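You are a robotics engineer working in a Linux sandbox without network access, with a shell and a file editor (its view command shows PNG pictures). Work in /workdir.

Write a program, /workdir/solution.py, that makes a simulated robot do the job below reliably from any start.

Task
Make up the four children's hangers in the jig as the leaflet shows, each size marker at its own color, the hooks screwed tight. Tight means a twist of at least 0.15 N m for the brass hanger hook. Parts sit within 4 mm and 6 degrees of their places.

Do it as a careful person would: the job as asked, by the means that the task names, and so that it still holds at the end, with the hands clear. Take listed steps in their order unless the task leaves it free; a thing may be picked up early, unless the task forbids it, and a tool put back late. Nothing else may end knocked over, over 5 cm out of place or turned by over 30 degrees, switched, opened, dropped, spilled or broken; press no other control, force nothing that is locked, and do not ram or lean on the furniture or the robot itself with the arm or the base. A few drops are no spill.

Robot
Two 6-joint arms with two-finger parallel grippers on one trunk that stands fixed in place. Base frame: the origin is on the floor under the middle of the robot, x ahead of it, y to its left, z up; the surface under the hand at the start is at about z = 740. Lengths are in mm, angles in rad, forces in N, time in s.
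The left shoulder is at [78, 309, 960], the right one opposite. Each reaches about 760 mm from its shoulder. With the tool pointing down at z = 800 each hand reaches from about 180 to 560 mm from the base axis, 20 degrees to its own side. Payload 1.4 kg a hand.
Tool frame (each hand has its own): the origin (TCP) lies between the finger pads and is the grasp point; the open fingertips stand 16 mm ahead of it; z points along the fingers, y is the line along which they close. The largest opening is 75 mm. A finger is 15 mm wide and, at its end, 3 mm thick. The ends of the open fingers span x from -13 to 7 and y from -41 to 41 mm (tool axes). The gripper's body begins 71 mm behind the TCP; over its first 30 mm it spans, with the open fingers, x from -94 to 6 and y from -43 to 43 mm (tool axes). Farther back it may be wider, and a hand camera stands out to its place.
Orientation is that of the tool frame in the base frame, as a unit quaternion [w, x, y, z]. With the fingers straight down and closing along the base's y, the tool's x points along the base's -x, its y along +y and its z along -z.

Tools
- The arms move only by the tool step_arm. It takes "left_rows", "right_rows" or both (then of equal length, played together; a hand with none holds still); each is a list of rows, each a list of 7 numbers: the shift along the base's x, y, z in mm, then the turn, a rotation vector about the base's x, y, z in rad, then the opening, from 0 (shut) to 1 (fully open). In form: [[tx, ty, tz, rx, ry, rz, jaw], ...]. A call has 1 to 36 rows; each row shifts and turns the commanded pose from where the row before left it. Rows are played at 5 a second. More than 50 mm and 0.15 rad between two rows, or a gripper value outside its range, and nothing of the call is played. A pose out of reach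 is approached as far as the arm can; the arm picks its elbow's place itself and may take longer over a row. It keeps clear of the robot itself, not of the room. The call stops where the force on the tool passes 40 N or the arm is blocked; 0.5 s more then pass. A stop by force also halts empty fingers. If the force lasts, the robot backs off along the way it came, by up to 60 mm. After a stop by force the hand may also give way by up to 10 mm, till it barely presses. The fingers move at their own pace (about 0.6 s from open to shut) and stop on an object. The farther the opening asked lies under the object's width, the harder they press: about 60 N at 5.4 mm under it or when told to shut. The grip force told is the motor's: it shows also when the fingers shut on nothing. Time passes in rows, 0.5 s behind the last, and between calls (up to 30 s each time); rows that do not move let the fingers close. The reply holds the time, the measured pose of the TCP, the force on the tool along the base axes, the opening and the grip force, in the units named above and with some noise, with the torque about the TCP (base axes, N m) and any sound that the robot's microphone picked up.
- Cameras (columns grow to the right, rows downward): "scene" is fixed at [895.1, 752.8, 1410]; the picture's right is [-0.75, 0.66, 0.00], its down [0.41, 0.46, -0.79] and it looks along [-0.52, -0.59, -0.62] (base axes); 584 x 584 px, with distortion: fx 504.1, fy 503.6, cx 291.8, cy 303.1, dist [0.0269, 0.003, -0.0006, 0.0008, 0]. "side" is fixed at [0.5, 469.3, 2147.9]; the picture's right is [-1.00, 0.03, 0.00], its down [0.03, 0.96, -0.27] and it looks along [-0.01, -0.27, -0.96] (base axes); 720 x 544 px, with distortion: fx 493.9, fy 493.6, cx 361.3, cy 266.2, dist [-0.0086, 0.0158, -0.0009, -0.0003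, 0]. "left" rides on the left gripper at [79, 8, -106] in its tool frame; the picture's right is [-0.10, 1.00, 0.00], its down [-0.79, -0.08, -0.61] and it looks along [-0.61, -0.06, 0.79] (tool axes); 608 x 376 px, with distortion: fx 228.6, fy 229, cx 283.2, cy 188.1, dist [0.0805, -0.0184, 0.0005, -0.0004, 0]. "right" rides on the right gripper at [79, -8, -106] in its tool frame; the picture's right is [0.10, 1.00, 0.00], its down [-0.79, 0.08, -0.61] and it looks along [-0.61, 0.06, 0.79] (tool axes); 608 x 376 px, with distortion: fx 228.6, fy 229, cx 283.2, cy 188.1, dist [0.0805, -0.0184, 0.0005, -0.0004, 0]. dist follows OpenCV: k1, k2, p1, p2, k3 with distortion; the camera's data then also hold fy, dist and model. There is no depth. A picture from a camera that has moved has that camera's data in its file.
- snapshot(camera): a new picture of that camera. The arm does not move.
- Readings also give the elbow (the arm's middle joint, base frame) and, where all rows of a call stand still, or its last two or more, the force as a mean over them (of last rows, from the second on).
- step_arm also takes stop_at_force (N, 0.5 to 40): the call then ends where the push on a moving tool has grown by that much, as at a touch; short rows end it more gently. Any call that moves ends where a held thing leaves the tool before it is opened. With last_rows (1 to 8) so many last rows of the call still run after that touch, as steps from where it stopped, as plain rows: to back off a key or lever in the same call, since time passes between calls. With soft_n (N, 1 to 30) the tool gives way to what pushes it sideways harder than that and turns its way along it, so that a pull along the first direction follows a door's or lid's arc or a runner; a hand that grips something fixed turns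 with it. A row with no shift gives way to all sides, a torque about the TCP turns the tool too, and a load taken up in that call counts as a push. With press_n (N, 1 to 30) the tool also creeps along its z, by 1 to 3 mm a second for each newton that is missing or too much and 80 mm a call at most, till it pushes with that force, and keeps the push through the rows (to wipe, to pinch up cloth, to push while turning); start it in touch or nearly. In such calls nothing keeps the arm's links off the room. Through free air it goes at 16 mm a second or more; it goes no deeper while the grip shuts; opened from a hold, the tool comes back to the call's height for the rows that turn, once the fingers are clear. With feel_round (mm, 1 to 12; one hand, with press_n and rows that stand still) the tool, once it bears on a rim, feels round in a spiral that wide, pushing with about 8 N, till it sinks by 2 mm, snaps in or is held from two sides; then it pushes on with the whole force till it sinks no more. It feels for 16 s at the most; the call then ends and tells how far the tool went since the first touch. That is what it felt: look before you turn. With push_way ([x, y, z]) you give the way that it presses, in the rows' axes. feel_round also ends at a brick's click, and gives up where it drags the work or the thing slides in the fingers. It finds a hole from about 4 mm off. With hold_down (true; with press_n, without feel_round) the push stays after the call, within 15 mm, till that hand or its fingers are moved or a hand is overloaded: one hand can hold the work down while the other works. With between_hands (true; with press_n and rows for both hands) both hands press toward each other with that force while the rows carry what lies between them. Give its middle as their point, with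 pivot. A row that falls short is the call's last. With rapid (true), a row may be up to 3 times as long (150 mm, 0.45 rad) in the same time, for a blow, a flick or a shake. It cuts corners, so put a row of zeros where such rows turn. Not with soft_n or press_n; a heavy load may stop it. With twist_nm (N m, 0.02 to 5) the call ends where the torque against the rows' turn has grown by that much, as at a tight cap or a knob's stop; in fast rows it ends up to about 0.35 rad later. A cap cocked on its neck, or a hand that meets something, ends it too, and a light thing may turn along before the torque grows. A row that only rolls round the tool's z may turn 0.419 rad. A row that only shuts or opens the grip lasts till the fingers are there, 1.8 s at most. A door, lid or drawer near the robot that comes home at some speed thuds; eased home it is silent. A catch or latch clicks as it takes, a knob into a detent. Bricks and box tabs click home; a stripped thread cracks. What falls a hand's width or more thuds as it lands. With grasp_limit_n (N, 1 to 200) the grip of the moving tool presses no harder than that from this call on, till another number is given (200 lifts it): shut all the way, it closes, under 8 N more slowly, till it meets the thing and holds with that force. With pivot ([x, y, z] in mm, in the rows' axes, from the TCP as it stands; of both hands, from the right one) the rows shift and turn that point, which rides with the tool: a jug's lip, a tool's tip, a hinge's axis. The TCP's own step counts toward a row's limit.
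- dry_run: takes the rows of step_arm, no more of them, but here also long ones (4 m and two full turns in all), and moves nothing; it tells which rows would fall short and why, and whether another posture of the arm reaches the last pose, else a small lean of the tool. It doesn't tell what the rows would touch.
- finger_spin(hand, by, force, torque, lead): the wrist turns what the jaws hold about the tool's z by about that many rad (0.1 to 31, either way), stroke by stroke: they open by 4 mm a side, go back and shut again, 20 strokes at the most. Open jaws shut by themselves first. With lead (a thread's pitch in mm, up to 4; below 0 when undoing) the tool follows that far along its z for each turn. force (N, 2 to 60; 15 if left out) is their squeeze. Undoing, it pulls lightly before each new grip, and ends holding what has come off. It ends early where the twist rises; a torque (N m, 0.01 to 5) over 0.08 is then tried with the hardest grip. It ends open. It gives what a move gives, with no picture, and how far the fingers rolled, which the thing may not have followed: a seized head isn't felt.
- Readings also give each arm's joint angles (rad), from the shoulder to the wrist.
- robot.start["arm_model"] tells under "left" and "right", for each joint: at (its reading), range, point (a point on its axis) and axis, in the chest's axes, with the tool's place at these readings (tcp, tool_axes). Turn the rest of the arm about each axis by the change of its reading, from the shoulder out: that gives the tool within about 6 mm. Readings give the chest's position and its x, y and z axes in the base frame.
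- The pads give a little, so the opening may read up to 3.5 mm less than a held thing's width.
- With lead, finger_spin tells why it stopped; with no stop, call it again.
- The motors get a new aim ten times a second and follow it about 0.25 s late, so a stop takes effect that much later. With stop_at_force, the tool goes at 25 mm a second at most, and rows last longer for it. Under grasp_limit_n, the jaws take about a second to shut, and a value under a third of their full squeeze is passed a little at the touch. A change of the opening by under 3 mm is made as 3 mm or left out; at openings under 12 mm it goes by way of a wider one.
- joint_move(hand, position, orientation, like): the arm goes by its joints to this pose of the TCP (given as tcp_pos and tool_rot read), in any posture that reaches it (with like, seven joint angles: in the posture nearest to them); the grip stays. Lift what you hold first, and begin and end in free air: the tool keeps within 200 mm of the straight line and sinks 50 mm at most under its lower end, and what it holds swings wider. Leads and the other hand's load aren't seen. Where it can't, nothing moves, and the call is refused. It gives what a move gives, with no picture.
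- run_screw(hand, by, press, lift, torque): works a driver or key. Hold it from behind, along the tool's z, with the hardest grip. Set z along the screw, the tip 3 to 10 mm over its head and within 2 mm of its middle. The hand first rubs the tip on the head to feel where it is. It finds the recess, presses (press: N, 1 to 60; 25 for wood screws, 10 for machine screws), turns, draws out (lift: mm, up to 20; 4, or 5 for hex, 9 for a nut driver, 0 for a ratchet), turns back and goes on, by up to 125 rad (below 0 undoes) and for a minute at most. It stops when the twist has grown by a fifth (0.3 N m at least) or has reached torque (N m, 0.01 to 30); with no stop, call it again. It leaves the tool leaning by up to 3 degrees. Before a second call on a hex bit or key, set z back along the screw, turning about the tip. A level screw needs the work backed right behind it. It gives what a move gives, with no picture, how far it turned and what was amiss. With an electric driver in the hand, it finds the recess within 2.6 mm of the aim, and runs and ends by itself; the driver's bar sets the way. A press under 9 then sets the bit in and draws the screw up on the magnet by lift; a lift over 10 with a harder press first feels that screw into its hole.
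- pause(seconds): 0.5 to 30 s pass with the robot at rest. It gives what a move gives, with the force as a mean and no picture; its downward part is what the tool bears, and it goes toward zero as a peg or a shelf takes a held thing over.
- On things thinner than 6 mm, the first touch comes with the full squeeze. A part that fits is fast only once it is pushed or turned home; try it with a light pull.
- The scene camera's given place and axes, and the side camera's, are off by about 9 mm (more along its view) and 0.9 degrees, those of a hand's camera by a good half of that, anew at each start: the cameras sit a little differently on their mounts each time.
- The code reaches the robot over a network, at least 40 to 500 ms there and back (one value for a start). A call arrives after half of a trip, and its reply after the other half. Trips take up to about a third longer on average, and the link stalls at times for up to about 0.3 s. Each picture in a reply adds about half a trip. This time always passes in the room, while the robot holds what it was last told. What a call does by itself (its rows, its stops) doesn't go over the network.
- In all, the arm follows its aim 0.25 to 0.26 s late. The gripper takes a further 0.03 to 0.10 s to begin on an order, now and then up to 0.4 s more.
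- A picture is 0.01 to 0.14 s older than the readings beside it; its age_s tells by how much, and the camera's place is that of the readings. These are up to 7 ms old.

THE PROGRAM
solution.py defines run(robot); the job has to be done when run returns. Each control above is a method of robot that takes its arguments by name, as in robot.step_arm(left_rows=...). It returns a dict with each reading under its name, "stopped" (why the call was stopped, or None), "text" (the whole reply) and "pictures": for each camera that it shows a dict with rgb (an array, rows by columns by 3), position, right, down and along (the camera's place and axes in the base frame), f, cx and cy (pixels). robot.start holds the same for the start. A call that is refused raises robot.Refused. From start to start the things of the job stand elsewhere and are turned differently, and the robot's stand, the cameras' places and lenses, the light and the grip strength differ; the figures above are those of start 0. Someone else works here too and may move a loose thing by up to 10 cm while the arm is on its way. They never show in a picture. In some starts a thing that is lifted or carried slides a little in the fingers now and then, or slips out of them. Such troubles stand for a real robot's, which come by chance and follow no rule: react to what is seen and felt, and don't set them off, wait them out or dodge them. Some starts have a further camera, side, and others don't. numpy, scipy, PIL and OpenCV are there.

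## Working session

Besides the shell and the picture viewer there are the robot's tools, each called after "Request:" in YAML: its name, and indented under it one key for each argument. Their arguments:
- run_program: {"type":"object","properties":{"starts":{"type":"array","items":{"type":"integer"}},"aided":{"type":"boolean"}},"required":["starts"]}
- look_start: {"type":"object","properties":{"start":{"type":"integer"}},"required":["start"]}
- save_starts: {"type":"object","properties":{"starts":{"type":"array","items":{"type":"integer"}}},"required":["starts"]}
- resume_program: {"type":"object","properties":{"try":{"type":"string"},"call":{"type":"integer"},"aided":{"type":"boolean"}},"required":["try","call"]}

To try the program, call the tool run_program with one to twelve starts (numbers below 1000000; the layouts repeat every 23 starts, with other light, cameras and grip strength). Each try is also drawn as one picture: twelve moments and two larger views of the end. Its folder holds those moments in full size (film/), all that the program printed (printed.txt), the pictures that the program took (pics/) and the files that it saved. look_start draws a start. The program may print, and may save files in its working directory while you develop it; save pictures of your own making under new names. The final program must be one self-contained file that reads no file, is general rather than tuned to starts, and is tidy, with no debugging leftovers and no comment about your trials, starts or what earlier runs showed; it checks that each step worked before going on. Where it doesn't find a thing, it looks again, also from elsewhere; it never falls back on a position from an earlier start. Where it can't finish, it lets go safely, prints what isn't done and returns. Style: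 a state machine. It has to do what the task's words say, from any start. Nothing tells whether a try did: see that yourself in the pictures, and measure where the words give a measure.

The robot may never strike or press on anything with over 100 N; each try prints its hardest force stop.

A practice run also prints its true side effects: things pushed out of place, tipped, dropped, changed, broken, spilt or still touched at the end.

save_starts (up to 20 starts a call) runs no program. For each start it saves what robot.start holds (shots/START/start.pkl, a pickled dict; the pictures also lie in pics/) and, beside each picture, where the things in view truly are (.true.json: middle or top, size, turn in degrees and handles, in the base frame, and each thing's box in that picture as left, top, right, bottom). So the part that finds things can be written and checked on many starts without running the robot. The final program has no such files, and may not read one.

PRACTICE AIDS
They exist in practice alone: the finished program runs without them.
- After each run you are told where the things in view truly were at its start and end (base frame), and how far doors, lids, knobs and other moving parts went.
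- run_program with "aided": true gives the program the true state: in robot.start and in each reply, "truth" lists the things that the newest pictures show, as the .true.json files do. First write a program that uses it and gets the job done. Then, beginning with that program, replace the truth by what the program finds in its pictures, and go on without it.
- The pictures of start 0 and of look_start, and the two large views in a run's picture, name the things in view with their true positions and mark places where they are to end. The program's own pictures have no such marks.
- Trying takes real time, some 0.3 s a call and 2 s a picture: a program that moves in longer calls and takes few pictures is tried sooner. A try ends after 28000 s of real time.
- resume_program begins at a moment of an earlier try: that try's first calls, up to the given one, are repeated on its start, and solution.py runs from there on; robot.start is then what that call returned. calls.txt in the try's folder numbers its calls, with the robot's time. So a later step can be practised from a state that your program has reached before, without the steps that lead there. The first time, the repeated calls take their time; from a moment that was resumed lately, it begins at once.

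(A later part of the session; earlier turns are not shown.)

```bash
cd /workdir && ls && wc -l src/*.py && cat build.sh && cat tr.sh && cat ed.py && cat dev.py
```

```text
__pycache__
build.sh
dev.py
ed.py
exp
lib0.py
mock.py
pics
replay.py
runs
shots
solution.py
src
start0
tmp
tr.sh
   189 src/a_geom.py
   199 src/b_shape.py
   124 src/c_models.py
   162 src/d_pic.py
   201 src/e_rig.py
   242 src/f_arm.py
   218 src/g_world.py
   184 src/h_parts.py
   251 src/i_grips.py
   194 src/j_skills.py
    97 src/k_jig.py
   239 src/l_mount.py
   267 src/m_job.py
  2567 total
#!/bin/bash
# build.sh final          -> solution.py without any debugging
# build.sh ['python line'] -> development build, with the line appended
cd /workdir
if [ "$1" = final ]; then cat src/*.py | grep -v '^ *trace(' > solution.py; else (cat src/*.py exp/rec.py; echo "$1") > solution.py; fi
python3 -m py_compile solution.py
#!/bin/bash
# tr.sh run from to [exclude regex]
awk -v a=$2 -v b=$3 '$1>=a && $1<=b' runs/$1/trace.txt | grep -v "STATE\|  stock\|stroke\|  drag${4:+\|$4}" | cut -c1-${W:-150}
def sub(f,a,b,n=1):
    p='/workdir/src/'+f if '/' not in f else f
    import glob; p=glob.glob(p+'*')[0]; s=open(p).read(); assert s.count(a)>=1 and (n==0 or s.count(a)==n),(f,a,s.count(a)); open(p,'w').write(s.replace(a,b))
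import sys,os,time,types; sys.path[:0]=['/workdir']
from lib0 import *
_src=''.join(open(f).read() for f in sorted(glob.glob('/workdir/src/*.py'))+['/workdir/exp/rec.py'])
open('/workdir/tmp/all.py','w').write(_src)
exec(compile(_src,'/workdir/tmp/all.py','exec'))
def trace(*a): print(' '.join(map(fmt,a))[:260])
def draw(p,px,fx=2,g=.8,col=(0,0,255)):
    im=cv2.resize((255*(p.rgb[:,:,::-1]/255.)**g).astype(np.uint8),None,fx=fx,fy=fx,interpolation=cv2.INTER_CUBIC)
    for u in px: cv2.circle(im,tuple(np.round(((u+.5)*fx-.5)*16).astype(int)),12,col,-1,shift=4)
    return im
def rundir(run): return glob.glob(f'/workdir/runs/{run}*')[0]
_logs={}
def log(run):
    if run not in _logs: _logs[run]={e['n'] if e['call']!='start' else 0:e for e in pickle.load(open(rundir(run)+'/log.pkl','rb'))}
    return _logs[run]
def reading(run,n):
    L=log(run)
    while n not in L or 'left_opening' not in L[n]: n-=1
    return L[n]
def view(run,n,load=None):
    e=log(run)[n]; h=e['kw']['camera']; d=dict(e['pictures'][h])
    F=sorted(glob.glob(rundir(run)+'/pics/*.png'),key=lambda f:int(os.path.basename(f).split('_')[0])); S=snaps(run); f=F[S.index(n)-len(S)]
    assert norm(np.array(json.load(open(f[:-3]+'json'))['position'])-d['position'])<.2
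    d['rgb']=cv2.imread(f)[:,:,::-1].copy(); v=View(d,h,reading(run,n)[h+'_opening'],load); v.n=n; return v
def snaps(run,a=0,b=1e9): return [n for n,e in log(run).items() if e['call']=='snapshot' and a<=n<=b]
class Dummy:
    class Refused(Exception): pass
def job_at(run,n,name='*'):
    f=max((f for f in glob.glob(rundir(run)+f'/st/*_{name}.pkl') if int(os.path.basename(f)[:4])<=n),key=lambda f:(os.path.basename(f)[:4],os.path.getmtime(f)))
    r=Dummy(); r.start=reading(run,int(os.path.basename(f)[:4])); j=Job(r); restore(j,f); return j
def overlay(v,solids,screens=(),fx=2): return draw(v,np.vstack([np.zeros((0,2))]+[v.project(v.visible(*s,screens).at) for s in solids]),fx)
def crop(im,v,p,r=70,fx=2):
    u=((v.project(np.array(p))+.5)*fx).astype(int); im=cv2.copyMakeBorder(im,*[r*fx]*4,0); return im[u[1]:u[1]+2*r*fx,u[0]:u[0]+2*r*fx]
```

```bash
cd /workdir && cat src/a_geom.py src/b_shape.py src/c_models.py
```

```text
import collections
import copy
import itertools
import math

import cv2
import numpy as np
from scipy import ndimage
from scipy.interpolate import splev, splprep
from scipy.spatial import ConvexHull, cKDTree
from scipy.spatial.transform import Rotation

# ======================================================================================
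# Geometry. Lengths in mm, angles in rad; a pose is a 4 x 4 matrix.
# ======================================================================================

DEG = math.pi / 180
EX, EY, EZ = np.eye(3)
TABLE = 740.0
HANDS = ("left", "right")
SIDE = {"left": 1.0, "right": -1.0}


def norm(v):
    return float(np.linalg.norm(v))


def unit(v):
    v = np.asarray(v, float)
    return v / np.maximum(np.linalg.norm(v, axis=-1, keepdims=True), 1e-12)


def wrap(angle, period=2 * math.pi):
    return (angle + period / 2) % period - period / 2


def turn(vector):
    """Rotation matrix of a rotation vector."""
    x, y, z = vector
    angle = math.sqrt(x * x + y * y + z * z)
    cross = np.array([[0.0, -z, y], [z, 0.0, -x], [-y, x, 0.0]])
    if angle < 1e-9:
        return np.eye(3) + cross
    return np.eye(3) + math.sin(angle) / angle * cross + (1 - math.cos(angle)) / angle ** 2 * cross @ cross


def turn_vector(matrix):
    return Rotation.from_matrix(matrix).as_rotvec()


def turn_between(a, b):
    """The smallest rotation that takes direction a to direction b."""
    a, b = unit(a), unit(b)
    axis = np.cross(a, b)
    if norm(axis) < 1e-9:
        axis = np.cross(a, EX if abs(a[0]) < 0.9 else EY)
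    return turn(unit(axis) * math.acos(np.clip(a @ b, -1, 1)))


def pose(position=(0, 0, 0), rotation=None):
    result = np.eye(4)
    result[:3, 3] = position
    if rotation is not None:
        result[:3, :3] = rotation
    return result


def flat_pose(x, y, z, yaw):
    return pose((x, y, z), turn(EZ * yaw))


def inverse(frame):
    return pose(-frame[:3, :3].T @ frame[:3, 3], frame[:3, :3].T)


def apply(frame, points):
    return np.asarray(points, float) @ frame[:3, :3].T + frame[:3, 3]


def nudge(frame, step):
    """The frame shifted (step[:3]) and turned (step[3:]) in its own axes."""
    return frame @ pose(step[:3], turn(step[3:]))


def difference(a, b):
    """The step for which nudge(a, step) is b."""
    relative = inverse(a) @ b
    return np.r_[relative[:3, 3], turn_vector(relative[:3, :3])]


def shifted(frame, shift):
    return pose(frame[:3, 3] + shift, frame[:3, :3])


def turned_about(frame, point, rotation):
    return pose(point + rotation @ (frame[:3, 3] - point), rotation @ frame[:3, :3])


def blend(a, b, share):
    """The pose this share of the straight way from a to b."""
    return pose(a[:3, 3] + share * (b[:3, 3] - a[:3, 3]), turn(share * turn_vector(b[:3, :3] @ a[:3, :3].T)) @ a[:3, :3])


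def apart(a, b):
    """The distance and the angle between two poses."""
    return norm(a[:3, 3] - b[:3, 3]), norm(turn_vector(b[:3, :3] @ a[:3, :3].T))


def heading(direction):
    return math.atan2(direction[1], direction[0])


def level(angle):
    return np.array([math.cos(angle), math.sin(angle), 0.0])


def tilt_of(frame):
    return math.acos(np.clip(frame[2, 2], -1, 1))


def tool_axes(yaw, pitch=0.0, roll=0.0):
    """Fingers down and the camera looking along yaw; pitch swings the fingers that way too."""
    return turn(EZ * yaw) @ turn(-EY * pitch) @ turn(EX * roll) @ np.diag([-1.0, 1.0, -1.0])


# ======================================================================================
# Arm kinematics
# ======================================================================================

JOINT_LOW = np.array([-2.583, -1.535, 0.42, -1.535, 0.035, -2.059])
JOINT_HIGH = np.array([3.019, 2.059, 3.054, 1.535, 3.106, 2.059])
JOINT_HOME = np.array([0, 0, math.pi / 2, 0, math.pi / 2, 0])
JOINT_POINTS = np.array([[0, 0, 0], [20, 0, 0], [20, 0, 264], [265, 0, 324], [339, 0, 324], [339, 0, 324.0]])
TOOL_AT_HOME = pose((505.3, 0, 280), np.array([[0, 0, 1], [0, 1, 0], [-1, 0, 0.0]]))
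UPPER_ARM, FOREARM, FOREARM_BEND = 264.0, math.hypot(245, 60), math.atan2(60, 245)
WRIST_LINK, WRIST_IN_TOOL = 74.0, np.array([-44, 0, -166.3])


def arm_base(hand):
    return np.array([60, 300 * SIDE[hand], 960.0])


def forward(hand, joints):
    """The tool's pose, and a point on and the direction of each joint's axis."""
    side = SIDE[hand]
    frame, points, axes = pose(arm_base(hand)), [], []
    for point, axis, angle in zip(JOINT_POINTS, (-side * EZ, EY, EY, EY, side * EZ, -side * EX), joints - JOINT_HOME):
        points.append(apply(frame, point))
        axes.append(frame[:3, :3] @ axis)
        rotation = turn(axis * angle)
        frame = frame @ pose(point - rotation @ point, rotation)
    return frame @ TOOL_AT_HOME, np.array(points), np.array(axes)


def backward(hand, tool):
    """Joint angles for a pose of the tool (elbow up), or None where it is too far."""
    side = SIDE[hand]
    wx, wy, wz = apply(tool, WRIST_IN_TOOL) - arm_base(hand)
    swing = math.atan2(wy, wx)
    out, across = level(swing), level(swing + math.pi / 2)
    fingers = tool[:3, 2]
    pitch = math.atan2(-fingers[2], fingers @ out)
    far = math.hypot(wx, wy) - JOINT_POINTS[1, 0] - WRIST_LINK * math.cos(pitch)
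    high = wz + WRIST_LINK * math.sin(pitch)
    span = math.hypot(far, high)
    if not 60 < span < UPPER_ARM + FOREARM - 0.5:
        return None
    shoulder = math.atan2(far, high) - math.acos((UPPER_ARM ** 2 + span ** 2 - FOREARM ** 2) / (2 * UPPER_ARM * span))
    elbow = math.pi / 2 + FOREARM_BEND - math.acos((UPPER_ARM ** 2 + FOREARM ** 2 - span ** 2) / (2 * UPPER_ARM * FOREARM))
    up = out * math.sin(pitch) + EZ * math.cos(pitch)
    sideways = math.asin(max(-1.0, min(1.0, fingers @ across)))
    beside = across * math.cos(sideways) - (out * math.cos(pitch) - EZ * math.sin(pitch)) * math.sin(sideways)
    roll = math.atan2(tool[:3, 1] @ up, tool[:3, 1] @ beside)
    return JOINT_HOME + [-side * swing, shoulder, elbow, pitch - shoulder - elbow, side * sideways, -side * roll]


def joint_room(joints):
    """How far the joint nearest to its end is from it; below zero where there is no posture."""
    return -1.0 if joints is None else float(min((joints - JOINT_LOW).min(), (JOINT_HIGH - joints).min()))


def gravity_torques(hand, joints):
    """Rough torques of the arm's own weight about its joints, N m."""
    tool, points, axes = forward(hand, joints)
    weights = np.array([0, 12, 10, 4, 4, 6.0])
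    centres = np.array([points[0], points[1:3].mean(0), points[2:4].mean(0), points[3:5].mean(0), points[4],
                        apply(tool, (-35, 0, -90))])
    levers = np.array([weights[i:] @ (centres[i:] - points[i]) for i in range(6)])
    return (levers[:, 0] * axes[:, 1] - levers[:, 1] * axes[:, 0]) / 1000


# ======================================================================================
# Shapes: unions of convex pieces, each with a tint that sets it off from what is behind it
# ======================================================================================

TINTS = {"any": (0, 0, 0), "dark": (-1, -1, -1), "light": (1, 1, 1), "mat": (-1, 0.6, 0), "wood": (1, 0, -1),
         "cedar": (1, -1, 0), "brass": (0.5, 0.5, -1), "pink": (0.7, -1, 0.3), "yellow": (0.5, 0.5, -1),
         "green": (-0.6, 1, -0.4), "blue": (-1, 0, 1), "wall": (0, 0, 0)}


class Marks:
    """Points on edges: where they are, which way the edge runs, which way is outward, the inner side's tint."""

    def __init__(self, table):
        self.table = table
        self.at, self.along, self.out, self.tint = (table[:, i:i + 3] for i in (0, 3, 6, 9))

    def __len__(self):
        return len(self.table)

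    def __getitem__(self, which):
        return Marks(self.table[which])

    @staticmethod
    def of(at, along, out, tint):
        return Marks(np.hstack(np.broadcast_arrays(at, along, out, unit(TINTS[tint or "any"]))))

    @staticmethod
    def join(many):
        return Marks(np.vstack([np.zeros((0, 12))] + [marks.table for marks in many]))

    @staticmethod
    def line(a, b, out, tint, spacing=4.0):
        a, b = np.array(a, float), np.array(b, float)
        count = max(1, round(norm(b - a) / spacing))
        return Marks.of(a + np.outer((np.arange(count) + 0.5) / count, b - a), unit(b - a), np.array(out, float), tint)

    @staticmethod
    def rectangle(x0, x1, y0, y1, z, tint, spacing=4.0, inset=0.0):
        return Marks.join([Marks.line((x0 + inset, y0, z), (x1 - inset, y0, z), -EY, tint, spacing),
                           Marks.line((x0 + inset, y1, z), (x1 - inset, y1, z), EY, tint, spacing),
                           Marks.line((x0, y0 + inset, z), (x0, y1 - inset, z), -EX, tint, spacing),
                           Marks.line((x1, y0 + inset, z), (x1, y1 - inset, z), EX, tint, spacing)])

    @staticmethod
    def circle(radius, z, tint, count, outward=1.0):
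        rim = np.array([level(angle) for angle in np.arange(count) * 2 * math.pi / count])
        return Marks.of(rim * radius + EZ * z, np.cross(EZ, rim), rim * outward, tint)

    def moved(self, frame):
        rotation = frame[:3, :3].T
        return Marks(np.hstack([apply(frame, self.at), self.along @ rotation, self.out @ rotation, self.tint]))


class Piece:
    """A convex solid. One without a tint only stands in the way."""

    def __init__(self, corners, tint, spacing=4.0):
        hull = ConvexHull(np.asarray(corners, float))
        self.corners, self.tint = hull.points[hull.vertices], tint
        self.planes = np.unique(hull.equations.round(6), axis=0)
        self.centre = (self.corners.min(0) + self.corners.max(0)) / 2
        self.radius = np.linalg.norm(self.corners - self.centre, axis=1).max()
        marks, sides = [], []
        for face, (corner_ids, neighbours) in enumerate(zip(hull.simplices, hull.neighbors)):
            for k, other in enumerate(neighbours):
                pair = hull.equations[[face, other]]
                if other > face and pair[0, :3] @ pair[1, :3] < 0.9999:
                    a, b = hull.points[np.delete(corner_ids, k)]
                    marks.append(Marks.line(a, b, unit(pair[:, :3].sum(0)), tint, spacing))
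                    sides += [pair] * len(marks[-1])
        self.marks, self.sides = Marks.join(marks), np.array(sides)
        rim = self.corners[::max(1, len(self.corners) // 12) | 1]
        self.core = rim + 0.2 * (self.corners.mean(0) - rim)

    def outline(self, eye):
        facing = self.sides @ np.r_[eye, 1.0] > 0
        return self.marks[facing[:, 0] != facing[:, 1]]

    def entry(self, eye, rays):
        """How far along each ray the solid begins; infinite for rays that pass it."""
        result = np.full(len(rays), np.inf)
        offset = self.centre - eye
        near = offset @ offset - (rays @ offset) ** 2 < self.radius ** 2
        if near.any():
            slope = rays[near] @ self.planes[:, :3].T
            reach = -(self.planes @ np.r_[eye, 1.0] + 0.1) / np.where(np.abs(slope) < 1e-9, 1e-9, slope)
            first = np.where(slope < 0, reach, -np.inf).max(1)
            last = np.where(slope >= 0, reach, np.inf).min(1)
            result[near] = np.where((first < last) & (last > 0), first, np.inf)
        return result

    def distance(self, points):
        """At most the points' distance from the solid; below zero inside it."""
        return (points @ self.planes[:, :3].T + self.planes[:, 3]).max(1)


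class Wire:
    """A round wire along a path; it can stand in for a Piece."""

    def __init__(self, path, thickness, tint):
        self.corners, self.half, self.tint = np.asarray(path, float), thickness / 2, tint
        self.marks = Marks.of(self.corners, unit(np.gradient(self.corners, axis=0)), EY, tint)
        self.core = self.corners[1::3]

    def outline(self, eye):
        marks = self.marks[1:-1]
        aside = unit(np.cross(marks.along, marks.at - eye))
        return Marks.join([Marks.of(marks.at + aside * self.half * k, marks.along, aside * k, self.tint) for k in (-1, 1)])

    def entry(self, eye, rays):
        offsets = self.corners - eye
        reach = rays @ offsets.T
        return np.where((offsets ** 2).sum(1) - reach ** 2 < (self.half - 0.1) ** 2, reach, np.inf).min(1)

    def distance(self, points):
        return np.linalg.norm(points[:, None] - self.corners[::2], axis=2).min(1) - self.half


def box(x0, x1, y0, y1, z0, z1, tint, spacing=4.0):
    return Piece(list(itertools.product((x0, x1), (y0, y1), (z0, z1))), tint, spacing)


def lathe(profile, tint, spacing=2.0, sides=24):
    """A solid of revolution about z from (radius, height) pairs."""
    return Piece([level(k * 2 * math.pi / sides) * radius + EZ * z for radius, z in profile for k in range(sides)], tint, spacing)


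def slab(outline, thickness, tint):
    """An outline in the x-z plane, given a thickness along y."""
    return Piece([(x, y, z) for x, z in outline for y in (-thickness / 2, thickness / 2)], tint)


class Shape:
    def __init__(self, pieces, drawn=()):
        self.pieces, self.drawn = list(pieces), Marks.join(drawn)
        points = np.vstack([part for piece in self.pieces for part in (piece.corners, piece.marks.at)])
        self.low, self.high = points.min(0), points.max(0)
        grain = np.clip(norm(self.high - self.low) / 25, 2.0, 9.0)
        self.points = points[np.unique(np.round(points / grain), axis=0, return_index=True)[1]]
        self.middle, self.radius = (self.low + self.high) / 2, norm(self.high - self.low) / 2 + 2
        self.core = np.vstack([np.zeros((0, 3))] + [piece.core for piece in self.pieces if piece.tint])

    def entry(self, eye, rays, tint=None):
        return np.min([np.full(len(rays), np.inf)] + [piece.entry(eye, rays) for piece in self.pieces if tint in (None, piece.tint)], 0)

    def distance(self, points, enough):
        """How near the nearest of these points comes; anything over `enough` is told as that."""
        points = points[((points > self.low - enough) & (points < self.high + enough)).all(1)]
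        return min([enough] + [piece.distance(points).min() for piece in self.pieces]) if len(points) else enough

    def hides(self, eye, points, slack=0.8):
        rays, offset = unit(points - eye), self.middle - eye
        hidden = offset @ offset - (rays @ offset) ** 2 < self.radius ** 2
        if hidden.any():
            hidden[hidden] = self.entry(eye, rays[hidden]) < np.linalg.norm(points[hidden] - eye, axis=1) - slack
        return hidden

    def edges(self, eye):
        """The outline and the drawn edges as they show from this point, all in the shape's frame."""
        found = [self.drawn]
        for tint in dict.fromkeys(piece.tint for piece in self.pieces if piece.tint):
            marks = Marks.join([piece.outline(eye) for piece in self.pieces if piece.tint == tint])
            aside = unit(np.cross(marks.along, marks.at - eye))
            marks.out[:] = aside * np.sign((aside * marks.out).sum(1))[:, None]
            found.append(marks[np.isinf(self.entry(eye, unit(marks.at + 0.6 * marks.out - eye), tint))])
        marks = Marks.join(found)
        return marks[~self.hides(eye, marks.at)]


class Group:
    """Shapes that are fitted to pictures as one; members are (shape, pose) pairs."""

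    def __init__(self, members):
        self.members = members
        self.middle = np.mean([apply(frame, shape.middle) for shape, frame in members], 0)

    def edges(self, eye):
        marks = Marks.join([shape.edges(apply(inverse(frame), eye)).moved(frame) for shape, frame in self.members])
        for shape, frame in self.members:
            marks = marks[~shape.hides(apply(inverse(frame), eye), apply(inverse(frame), marks.at), 1.5)]
        return marks


def gap(these, those, enough=15.0):
    """The least distance between two lists of (shape, pose), up to `enough`."""
    for a, at in these:
        middle = apply(at, a.middle)
        for b, bt in those:
            if norm(apply(bt, b.middle) - middle) < a.radius + b.radius + enough:
                relative = inverse(bt) @ at
                enough = b.distance(apply(relative, a.points), enough)
                enough = a.distance(apply(inverse(relative), b.points), enough)
    return enough


def lowest(solids):
    return min((shape.points @ frame[2, :3]).min() + frame[2, 3] for shape, frame in solids)


# ======================================================================================
# The gripper and the things of the job
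# ======================================================================================

def camera_mount(position, axes):
    u, _, vt = np.linalg.svd(np.array(axes))
    return pose(position, u @ vt)


MOUNT = {"left": camera_mount((79.54, 8.17, -107.31), [[-.09751, -.78698, -.60922], [.99523, -.0772, -.05957], [-.00015, -.61213, .79076]]),
         "right": camera_mount((80.28, -8.55, -107.18), [[.09732, -.78711, -.60909], [.99525, .07708, .05941], [.00019, -.61198, .79087]])}
WIDEST = 75.0
FINGERTIP = 16.0
HOVER = 40.0

COLOURS = ("pink", "yellow", "green", "blue")
DISCS = ("ring",) + COLOURS
COUNTS = {"body": 4, "ring": 4, **dict.fromkeys(COLOURS, 1), "hook": 4}
# Hues are log(red / green) and log(blue / green), against the table's.
HUES = {"body": (0.22, -0.35), "ring": (0.52, -0.22), "pink": (0.45, 0.17), "yellow": (0.17, -0.9),
        "green": (-0.55, -0.35), "blue": (-0.45, 0.45), "hook": (0.14, -0.58)}
GROUND_HUES = np.float32([(0, 0), (-0.22, -0.05)])
LOOKS_AS_LARGE_AS = {"body": 5000, "ring": 900, **dict.fromkeys(COLOURS, 400), "hook": 650}
SLOTS = (-99.0, -33.0, 33.0, 99.0)
RACK_SLOTS = (-60.0, -20.0, 20.0, 60.0)
PEGS = [(x, y) for x in (0.0, 70.0) for y in SLOTS]
PLATE = 8.0
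JIG_PLATE, JIG_TOP, WALLS = 15.7, 62.0, 24.0
BODY_TOP, STUD_TOP, BODY_WIDTH = 62.0, 94.0, 11.0
RING_RADIUS, RING_HEIGHT = 18.0, 9.0
MARKER_RADIUS, MARKER_HEIGHT = 10.5, 16.0
NUT_RADIUS, NUT_HEIGHT, WIRE, LOOP_RADIUS, LOOP_CENTRE = 7.0, 16.0, 3.9, 19.9, 57.6


def finger_shape(side):
    """Cross-sections are (z, front x, back x, inner y, outer y)."""
    sections = [(16, 3.75, -4.5, 0.2, 2.2), (12, 7.5, -8.7, 0.2, 2.65), (7.2, 4.9, -11.4, -0.3, 4.4),
                (-28, 7.9, -44.5, 1.6, 11.8), (-50.6, 4.7, -65.3, 3.5, 25.4)]
    rings = [[(x, y * side, z) for x in (front, back) for y in (inner, outer)] for z, front, back, inner, outer in sections]
    return Shape([Piece(a + b, "dark", 1.0 if a is rings[0] else 2.0) for a, b in zip(rings, rings[1:])])


def jig_shape(strip):
    """The strip with the colour patches lies on the -y side; without it the jig looks the same both ways round."""
    pieces = [box(-139.7, 139.7, -69.4, 69.4, 0, 15, "dark", 5)]
    drawn, patches = [], [Marks.rectangle(-135.2, 135.2, -67.15, -46.7, 15, "light", 5)]
    for x in SLOTS:
        for side in (-1, 1):
            a, b = sorted((x + side * 7.8, x + side * 11.9))
            pieces.append(box(a, b, -42, 42, 15, 61, "wall", 6))
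            drawn.append(Marks.rectangle(a, b, -42, 42, 61, "any", 6))
            patches.append(Marks.line((x + side * 27.1, -62, 15), (x + side * 27.1, -52, 15), EX * side, "dark", 2.5))
    return Shape(pieces, drawn + patches * strip)


def rack_shape():
    return Shape([box(-141.7, 141.7, -85, 85, 0, 6.3, "mat", 5)] + [box(-30, 30, y - 11, y + 11, 6.3, 45, None) for y in RACK_SLOTS])


def mat_shape():
    peg = lathe([(2.15, 6.5), (2.15, 16)], "wood", sides=8).corners
    return Shape([box(-105.1, 105.1, -135.2, 135.2, 0, 6.5, "mat", 5)] + [Piece(peg + (x, y, 0), "wood", 2) for x, y in PEGS])


def body_shape():
    half = [(0, 34.6), (0, 60.6), (22, 60.6), (128.8, 14), (128.8, 3.5), (119.8, 0)]
    halves = [slab([(side * x, z) for x, z in half], 10.3, "wood") for side in (-1, 1)]
    return Shape(halves + [lathe([(3, 60.6), (3, STUD_TOP)], None, sides=12)])


def disc_shape(radius, height, tint):
    holes = [Marks.circle(3.55, side * height / 2, tint, 12, -1) for side in (-1, 1)]
    return Shape([lathe([(radius, -height / 2), (radius, height / 2)], tint, 3, 32)], holes)


def loop_point(angle):
    return np.array([LOOP_RADIUS * math.cos(angle), 0, LOOP_CENTRE + LOOP_RADIUS * math.sin(angle)])


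def hook_shape():
    """The nut's foot is at the origin, the loop stands in the x-z plane and is open toward +x."""
    knots = [(0, 0, NUT_HEIGHT), (0, 0, 20.6), (0, 0, 25.2), (-1.35, 0, 31.7)] + [loop_point(a) for a in np.linspace(215, -34, 12) * DEG]
    path = np.array(splev(np.linspace(0, 1, 64), splprep(np.array(knots).T, s=0)[0])).T
    return Shape([lathe([(NUT_RADIUS, 0), (NUT_RADIUS, NUT_HEIGHT)], "brass", 2, 16), Wire(path, WIRE, "brass")])


def solid_finger(side):
    sections = [(16, 4, -5, 3), (11, 7.5, -10, 3.2), (0, 7.5, -19, 6.2), (-28, 8, -45, 12), (-52, 8, -66, 26), (-71, 8, -66, 26)]
    rings = [[(x, y * side, z) for x in (front, back) for y in (0, outer)] for z, front, back, outer in sections]
    return Shape([Piece(a + b, None) for a, b in zip(rings, rings[1:])])


def solid_hand(hand):
    """The gripper's body, the wrist, and the camera on its bracket."""
    camera = apply(MOUNT[hand], box(-23, 23, -23, 23, -24, 3, None).corners)
    wrist = lathe([(40, -240), (40, -101)], None, 12, 10).corners + (-44, 0, 0)
    return Shape([box(-94, 8, -45, 45, -101, -62, None), Piece(wrist, None), Piece(camera, None), box(-10, 80, -20, 20, -145, -115, None)])


def hand_solids(hand, tool, opening):
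    return [(SOLID_FINGERS[side], tool @ pose(EY * side * opening / 2)) for side in (-1, 1)] + [(SOLID_HANDS[hand], tool)]


def meets_robot(tool):
    """Whether a hand at this pose comes too near the robot's own stand or the foot of an arm."""
    if tool[0, 3] > 370:
        return False
    x, y, z = apply(tool, HAND_HULL).T
    return bool((((x < 166) & (z < 868) & (np.abs(y) < 470)) | ((np.hypot(x - 60, np.abs(y) - 300) < 78) & (z < 1080))).any())


SOLID_FINGERS = {side: solid_finger(side) for side in (-1, 1)}
SOLID_HANDS = {hand: solid_hand(hand) for hand in HANDS}
HAND_HULL = np.vstack([apply(frame, shape.points) for shape, frame in hand_solids("left", np.eye(4), WIDEST)])[::3]
FINGERS = {side: finger_shape(side) for side in (-1, 1)}
PALM = Shape([box(-94, 10, -62, 62, -101, -50, "dark")])
PEGS_ALONE = Shape(mat_shape().pieces[1:])
STRIP = Shape([box(-138, 138, -69, -45, 13, 17, None)])
PLAIN_JIG = jig_shape(False)
SHAPES = {"jig": jig_shape(True), "rack": rack_shape(), "mat": mat_shape(), "body": body_shape(), "hook": hook_shape(),
          "ring": disc_shape(RING_RADIUS, RING_HEIGHT + 0.2, "cedar"),
          **{colour: disc_shape(MARKER_RADIUS - 0.1, MARKER_HEIGHT + 0.2, colour) for colour in COLOURS}}
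```

```bash
cd /workdir && cat src/d_pic.py src/e_rig.py
```

```text
# ======================================================================================
# Pictures and edge fitting
# ======================================================================================

class Picture:
    """A camera's picture with its lens. `camera` is the pose (right, down, along) believed to be true."""

    def __init__(self, data):
        self.rgb = np.asarray(data["rgb"])
        self.height, self.width = self.rgb.shape[:2]
        self.focal = np.array([data["f"], data.get("fy", data["f"])], float)
        self.middle = np.array([data["cx"], data["cy"]], float)
        self.lens = np.array(data.get("dist", np.zeros(5)), float)
        u, _, vt = np.linalg.svd(np.array([data["right"], data["down"], data["along"]], float).T)
        self.told = pose(data["position"], u @ vt)
        self.camera = self.told.copy()
        self.smooth = cv2.GaussianBlur(self.rgb.astype(np.float32), (0, 0), 0.6)
        logs = np.log(self.smooth + 8)
        self.chroma = logs[..., ::2] - logs[..., 1:2]
        self.blind = np.zeros((self.height, self.width), bool)

    @property
    def eye(self):
        return self.camera[:3, 3]

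    def pixels(self, local):
        """Pixels of points given in the camera's frame."""
        depth = np.maximum(local[..., 2], 1e-3)
        x, y = np.clip(local[..., 0] / depth, -4, 4), np.clip(local[..., 1] / depth, -4, 4)
        k1, k2, p1, p2, k3 = self.lens
        r2 = np.minimum(x * x + y * y, 2.6)
        gain = 1 + r2 * (k1 + r2 * (k2 + r2 * k3))
        bent = [x * gain + 2 * p1 * x * y + p2 * (r2 + 2 * x * x), y * gain + p1 * (r2 + 2 * y * y) + 2 * p2 * x * y]
        return np.stack(bent, -1) * self.focal + self.middle

    def project(self, points):
        return self.pixels(apply(inverse(self.camera), points))

    def rays(self, pixels):
        pixels = np.asarray(pixels, float).reshape(-1, 2)
        local = np.c_[(pixels - self.middle) / self.focal, np.ones(len(pixels))]
        for _ in range(8):
            local[:, :2] += (pixels - self.pixels(local)) / self.focal * 0.9
        return unit(local @ self.camera[:3, :3].T)

    def on_level(self, pixels, z):
        rays = self.rays(pixels)
        return self.eye + rays * ((z - self.eye[2]) / np.minimum(rays[:, 2], -1e-3))[:, None]

    def shows(self, pixels, border=3):
        inside = ((pixels > border) & (pixels < np.array([self.width, self.height]) - 1 - border)).all(-1)
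        index = np.clip(np.round(pixels).astype(int), 0, [self.width - 1, self.height - 1])
        return inside & ~self.blind[index[..., 1], index[..., 0]]

    def locate(self, points):
        """The pixels of points in the room, and whether the picture shows them."""
        local = apply(inverse(self.camera), points)
        pixels = self.pixels(local)
        return pixels, self.shows(pixels) & (local[..., 2] > 20)

    def shows_well(self, shape, frame):
        return norm(apply(frame, shape.middle) - self.eye) < 430 and self.locate(apply(frame, shape.core))[1].mean() > 0.7

    @staticmethod
    def sample(image, pixels, mode=cv2.INTER_LINEAR):
        grid = np.atleast_3d(pixels.T).T.astype(np.float32)
        values = cv2.remap(image, grid[..., 0], grid[..., 1], mode, borderMode=cv2.BORDER_REPLICATE)
        return values.reshape(pixels.shape[:-1] + image.shape[2:])

    def cover(self, shape, relative, grow=0):
        """The pixels that a shape takes up; relative is its pose in the camera's frame."""
        mask = np.zeros((self.height, self.width), np.uint8)
        for piece in shape.pieces:
            local = apply(relative, np.vstack([piece.corners, piece.marks.at[::2]]))
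            corners = np.round(self.pixels(local[local[:, 2] > 5]) * 8).astype(np.int32)
            if len(corners) and isinstance(piece, Wire):
                width = round(2 * piece.half * self.focal[0] / max(local[:, 2].mean(), 20))
                cv2.polylines(mask, [corners[:len(piece.corners)]], False, 1, max(1, width), shift=3)
            elif len(corners):
                cv2.fillConvexPoly(mask, cv2.convexHull(corners), 1, shift=3)
        if grow:
            mask = cv2.dilate(mask, cv2.getStructuringElement(cv2.MORPH_ELLIPSE, (2 * grow + 1,) * 2))
        return mask > 0

    def normals(self, marks):
        """Pixels of marks given in the camera's frame, and the outward normals of their edges there."""
        pixels = self.pixels(marks.at)
        along = unit(self.pixels(marks.at + 0.3 * marks.along) - pixels)
        normals = np.c_[-along[:, 1], along[:, 0]]
        outward = ((self.pixels(marks.at + 0.3 * marks.out) - pixels) * normals).sum(1)
        return pixels, normals * np.where(outward < 0, -1, 1)[:, None]

    def find_edges(self, marks, span):
        """Seek each mark's edge within span pixels. Gives the edge's pixels, its normals and a weight from 0 to 1."""
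        pixels, normals = self.normals(marks)
        steps = np.arange(-span - 1, span + 1.01, 0.5)
        grid = pixels[:, None] + normals[:, None] * steps[None, :, None]
        along = np.c_[-normals[:, 1], normals[:, 0]][:, None]
        colours = sum(self.sample(self.smooth, grid + k * along, cv2.INTER_CUBIC) for k in (-0.8, 0, 0.8)) / 3
        drop = colours[:, :-2] - colours[:, 2:]
        strength = np.linalg.norm(drop, axis=2)
        agrees = np.where(marks.tint.any(1)[:, None], (drop * marks.tint[:, None]).sum(2) / (strength + 1e-6), 1.0)
        inner = strength[:, 1:-1]
        peaks = (inner >= strength[:, :-2]) & (inner > strength[:, 2:])
        fitting = np.clip(agrees[:, 1:-1] / 0.15 + 0.3, 0, 1)
        merit = peaks * fitting * np.sqrt(inner) * np.exp(-0.5 * (steps[2:-2] / (0.7 * span)) ** 2)
        rows, best = np.arange(len(marks)), merit.argmax(1)
        a, b, c = (strength[rows, best + k] for k in range(3))
        offset = np.clip(steps[best + 2] + 0.25 * (a - c) / np.minimum(a - 2 * b + c, -1e-6), -span, span)
        weight = (merit.max(1) > 0) * fitting[rows, best] * np.clip((b - 3) / 14, 0, 1)
        return pixels + normals * offset[:, None], normals, weight

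    def visible(self, shape, frame, screens=()):
        """The shape's edge marks in the room that this picture can show; screens are (shape, pose) pairs in the way."""
        marks = shape.edges(apply(inverse(frame), self.eye)).moved(frame)
        marks = marks[self.locate(marks.at)[1]]
        for other, place in screens:
            back = inverse(place)
            marks = marks[~other.hides(apply(back, self.eye), apply(back, marks.at), 2.0)]
        return marks

    def match(self, marks, span):
        """Marks in the room against the picture's edges: errors in pixels, their slopes per mm, and weights."""
        local = marks.moved(inverse(self.camera))
        found, normals, weights = self.find_edges(local, span)
        pixels = self.pixels(local.at)
        slopes = [((self.pixels(local.at + 0.01 * axis) - pixels) * normals).sum(1) / 0.01 for axis in self.camera[:3, :3]]
        errors = ((pixels - found) * normals).sum(1)
        return errors, np.stack(slopes, 1), weights / (1 + (errors / (0.3 * span + 0.1)) ** 2) ** 2

    def contrast(self, marks, twists, width):
        """For each trial twist of the marks: how well colours this many pixels to either side fit their tints."""
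        local = marks.moved(inverse(self.camera))
        _, normals = self.normals(local)
        moved = marks.at + twists[:, None, :3] + np.cross(twists[:, None, 3:], marks.at)
        pixels = self.project(moved)
        image = cv2.GaussianBlur(np.log(self.smooth + 12), (0, 0), 0.45 * width)
        drop = self.sample(image, pixels - normals * width) - self.sample(image, pixels + normals * width)
        grey = np.abs(marks.tint.sum(1)) > 1.5
        merit = np.clip((drop * marks.tint).sum(2) / np.where(grey, 0.9, 0.15), -0.5, 1)
        return (merit * self.shows(pixels)).mean(1)


def twist_about(point, axis):
    """A twist is (shift of the origin, turn); this one turns about an axis through a point."""
    return np.concatenate([np.cross(point, axis), axis], -1)


def twists_at(point, axes=np.eye(3)):
    """Columns: shifts along the axes, then turns about them through the point."""
    return np.vstack([np.c_[axes.T, np.zeros((3, 3))], twist_about(point, axes.T)]).T


def twist_slopes(marks, slopes):
    return np.c_[slopes, np.cross(marks.at, slopes)]


def agreement(errors, weights):
    """The share of the marks that lie on an edge of the picture."""
    return float(np.mean((np.abs(errors) < 0.8) * np.minimum(1, weights * 2.5))) if len(errors) else 0.0


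# ======================================================================================
# Calibration: the arms' errors and the fixtures' places, from the hand cameras' pictures
# ======================================================================================

class View(Picture):
    """A hand camera's picture together with the state of its arm."""

    numbers = itertools.count()

    def __init__(self, data, hand, opening, load=None):
        super().__init__(data)
        self.hand, self.opening, self.load = hand, opening, load
        self.joints = backward(hand, self.told @ inverse(MOUNT[hand]))
        self.tool = self.told @ inverse(MOUNT[hand])
        self.number, self.give = next(View.numbers), np.zeros(6)
        self.seen = {}

    def fingers(self):
        return [(FINGERS[k], self.tool @ pose(EY * k * self.opening / 2)) for k in (-1, 1)]

    def mask_gripper(self, grow, fingers=True, load=True):
        back = inverse(self.camera)
        self.blind = self.cover(PALM, back @ self.tool, grow)
        for shape, place in self.fingers() if fingers else []:
            self.blind |= self.cover(shape, back @ place, grow)
        if load and self.load:
            self.blind |= self.cover(self.load[0], back @ self.tool @ self.load[1], grow + 3)


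class Rig:
    """A Gaussian belief about each arm (joint offsets, sag, play, camera mount) and the fixtures (x, y, yaw)."""

    USUAL = np.r_[[0.0] * 6, np.array([0.06, 0.33, 0.65, 0.3, 0.1]) * DEG, [0.0] * 6]
    ARM = np.r_[np.array([1.2, 1.2, 1.6, 1.8, 1.6, 3.0, 0.04, 0.2, 0.25, 0.5, 0.12]) * DEG, [3.8] * 3, [0.3 * DEG] * 3]
    GIVE = np.array([0.07, 0.07, 0.07, 0.09, 0.09, 0.15]) * DEG
    PLACE = np.array([20.0, 20.0, 5 * DEG])
    PIXEL = 0.8

    def __init__(self):
        size = len(self.ARM)
        self.index = {hand: np.arange(size) + k * size for k, hand in enumerate(HANDS)}
        self.usual, self.spread = np.tile(self.USUAL, 2), np.tile(self.ARM, 2)
        self.values, self.sureness = self.usual, np.diag(self.spread ** -2.0)
        self.fixtures, self.shapes, self.lessons = {}, {}, {}
        self.give = {hand: np.zeros(6) for hand in HANDS}

    def copy(self):
        twin = copy.copy(self)
        vars(twin).update({name: value.copy() for name, value in vars(self).items()})
        return twin

    def place(self, name, shape, guess, spread=PLACE):
        """Begin a new belief about where a fixture stands."""
        self.fixtures[name], self.shapes[name] = np.arange(3) + len(self.values), shape
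        self.usual, self.spread, self.values = np.r_[self.usual, guess], np.r_[self.spread, spread], np.r_[self.values, guess]
        self.solve()

    def pose_of(self, name, values=None):
        x, y, yaw = (self.values if values is None else values)[self.fixtures[name]]
        return flat_pose(x, y, TABLE, yaw)

    @staticmethod
    def bends(hand, joints):
        """How much each of an arm's eleven error terms bends each joint."""
        torques = gravity_torques(hand, joints)
        return np.c_[np.eye(6), np.diag(torques)[:, 1:5], np.eye(6)[5] * np.clip(torques[5] / 0.05, -1, 1)]

    def joint_errors(self, hand, joints):
        return self.bends(hand, joints) @ self.values[self.index[hand][:11]] + self.give[hand]

    def true_tool(self, hand, read):
        joints = backward(hand, read)
        return read if joints is None else forward(hand, joints + self.joint_errors(hand, joints))[0]

    def read_joints(self, hand, tool):
        """The joint readings at which the tool truly has this pose; None if there are none."""
        joints = backward(hand, tool)
        if joints is None:
            return None
        return joints - self.joint_errors(hand, joints - self.joint_errors(hand, joints))

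    def mount(self, hand, values=None):
        return nudge(MOUNT[hand], (self.values if values is None else values)[self.index[hand][11:]])

    def set_view(self, view, values):
        """Put the view where these values say; gives the twists of its tool and of its camera alone, per value."""
        own, bends = self.index[view.hand], self.bends(view.hand, view.joints)
        view.tool, points, axes = forward(view.hand, view.joints + bends @ values[own[:11]] + view.give)
        view.camera = view.tool @ self.mount(view.hand, values)
        arm, mount = np.zeros((2, 6, len(values) + 6))
        arm[:, -6:] = twist_about(points, axes).T
        arm[:, own[:11]] = arm[:, -6:] @ bends
        mount[:, own[11:]] = twists_at(view.eye, view.camera[:3, :3])
        return arm, mount

    def refresh(self, views):
        for view in views:
            self.set_view(view, self.values)

    def targets(self, view, values, names, screens):
        """For each name: its marks in this view, and their twist against the camera per value."""
        arm, mount = self.set_view(view, values)
        result = {}
        for name in names:
            if name == "fingers":
                pair = view.fingers()
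                result[name] = Marks.join([view.visible(*pair[k], [pair[1 - k]]) for k in (0, 1)]), -mount
            else:
                frame, own = self.pose_of(name, values), np.zeros_like(arm)
                own[:, self.fixtures[name]] = twists_at(frame[:3, 3])[:, [0, 1, 5]]
                others = [(self.shapes[n], self.pose_of(n, values)) for n in self.fixtures if n != name]
                result[name] = view.visible(self.shapes[name], frame, others + screens(self, values)), own - arm - mount
        return {name: pair for name, pair in result.items() if len(pair[0]) >= 25}

    def solve(self):
        """Weigh all lessons together; one that is at odds with the rest counts for less."""
        size = len(self.values)
        lessons = [(np.pad(rows, ((0, 0), (0, size - rows.shape[1]))), sides) for rows, sides in self.lessons.values()]
        for strictness in (0.0, 0.05, 0.3, 0.3):
            self.sureness, evidence = np.diag(self.spread ** -2.0), self.usual / self.spread ** 2
            for rows, sides in lessons:
                weight = 1 / (1 + strictness * np.mean((rows @ self.values - sides) ** 2)) ** 1.5
                self.sureness += weight * rows.T @ rows
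                evidence += weight * rows.T @ sides
            self.values = np.linalg.solve(self.sureness, evidence)

    def search(self, view, names, screens, state, spread, random):
        """Where the belief is vague, move the state to the best of many trial alignments."""
        for name in names:
            view.give = state[-6:]
            target = self.targets(view, state[:-6], [name], screens).get(name)
            if target is None:
                continue
            marks, twists = target
            marks = marks[marks.tint.any(1)]
            marks = marks[::max(1, len(marks) // 90)]
            cover = twists @ spread @ twists.T
            trials = random.multivariate_normal(np.zeros(6), cover, 1200, method="eigh")
            moves = view.project(marks.at + trials[:40, None, :3] + np.cross(trials[:40, None, 3:], marks.at)) - view.project(marks.at)
            doubt = math.sqrt(np.mean(moves ** 2)) if len(marks) > 15 else 0.0
            if doubt < 1.2:
                continue
            width, best, scale = float(np.clip(0.5 * doubt, 2, 10)), np.zeros((1, 6)), 1.0
            for _ in range(5):
                tried = np.vstack([best, best[random.integers(len(best), size=len(trials))] + trials * scale])
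                merit = view.contrast(marks, tried, width)
                best = tried[np.argsort(-merit)[:10]]
                trials = random.permutation(trials)[:500]
                width, scale = max(1.5, 0.62 * width), 0.55 * scale
            if merit.max() > 0.3:
                gain = spread @ twists.T @ np.linalg.inv(cover + 1e-9 * np.diag(np.diag(cover)))
                state = state + gain @ best[0]
                spread = spread - 0.97 * gain @ twists @ spread
        return state

    def align(self, view, names, screens, state, prior):
        """Lay the fixtures on the view's edges. Gives a merit, how well each agrees, and equations for the state."""
        mean, seen = np.r_[self.values, np.zeros(6)], {}
        for span in (4, 3, 2.5, 2, 2):
            view.give = state[-6:]
            rows, sides, merit, seen = [np.zeros((0, len(mean)))], [np.zeros(0)], 0.0, {}
            for name, (marks, twists) in self.targets(view, state[:-6], names, screens).items():
                errors, slopes, weights = view.match(marks, span)
                seen[name] = agreement(errors, weights)
                merit += seen[name] * math.sqrt(len(marks))
                if span > 2 or seen[name] > 0.38:
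                    roots = np.sqrt(weights / (1 + weights.sum() / 150)) / self.PIXEL
                    q, r = np.linalg.qr(twist_slopes(marks, slopes) * roots[:, None])
                    rows.append(r @ twists)
                    sides.append(rows[-1] @ state - q.T @ (errors * roots))
            rows, sides = np.vstack(rows), np.concatenate(sides)
            state = np.linalg.solve(prior + rows.T @ rows, prior @ mean + rows.T @ sides)
        return merit, seen, rows, sides

    def learn(self, view, names, screens=lambda rig, values: []):
        """Align the view with these fixtures and keep what it shows. view.seen tells how well each agreed."""
        starts = [] if view.number not in self.lessons else [np.r_[self.values, view.give]]
        self.lessons.pop(view.number, None)
        self.solve()
        mean, random, results = np.r_[self.values, np.zeros(6)], np.random.default_rng(view.number), []
        self.set_view(view, self.values)
        view.mask_gripper(4, "fingers" not in names)
        for doubt in (1.3, 1.3, 2.0, 3.0):
            prior = np.pad(self.sureness / doubt ** 2, (0, 6))
            prior[-6:, -6:] = np.diag((2 * doubt * self.GIVE) ** -2.0)
            state = starts.pop() if starts else self.search(view, random.permutation(names), screens, mean, np.linalg.inv(prior), random)
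            results.append(self.align(view, names, screens, state, prior))
            if min(results[-1][1].values(), default=1) > 0.52:
                break
        _, view.seen, rows, sides = max(results, key=lambda result: result[0])
        play = rows[:, -6:] * self.GIVE
        whiten = np.linalg.inv(np.linalg.cholesky(np.eye(len(rows)) + play @ play.T))
        if len(rows):
            self.lessons[view.number] = whiten @ rows[:, :-6], whiten @ sides
            self.solve()
        view.give = self.GIVE * (play.T @ whiten.T @ whiten @ (sides - rows[:, :-6] @ self.values))
        self.give[view.hand] = view.give
        self.set_view(view, self.values)
        view.mask_gripper(3)
```

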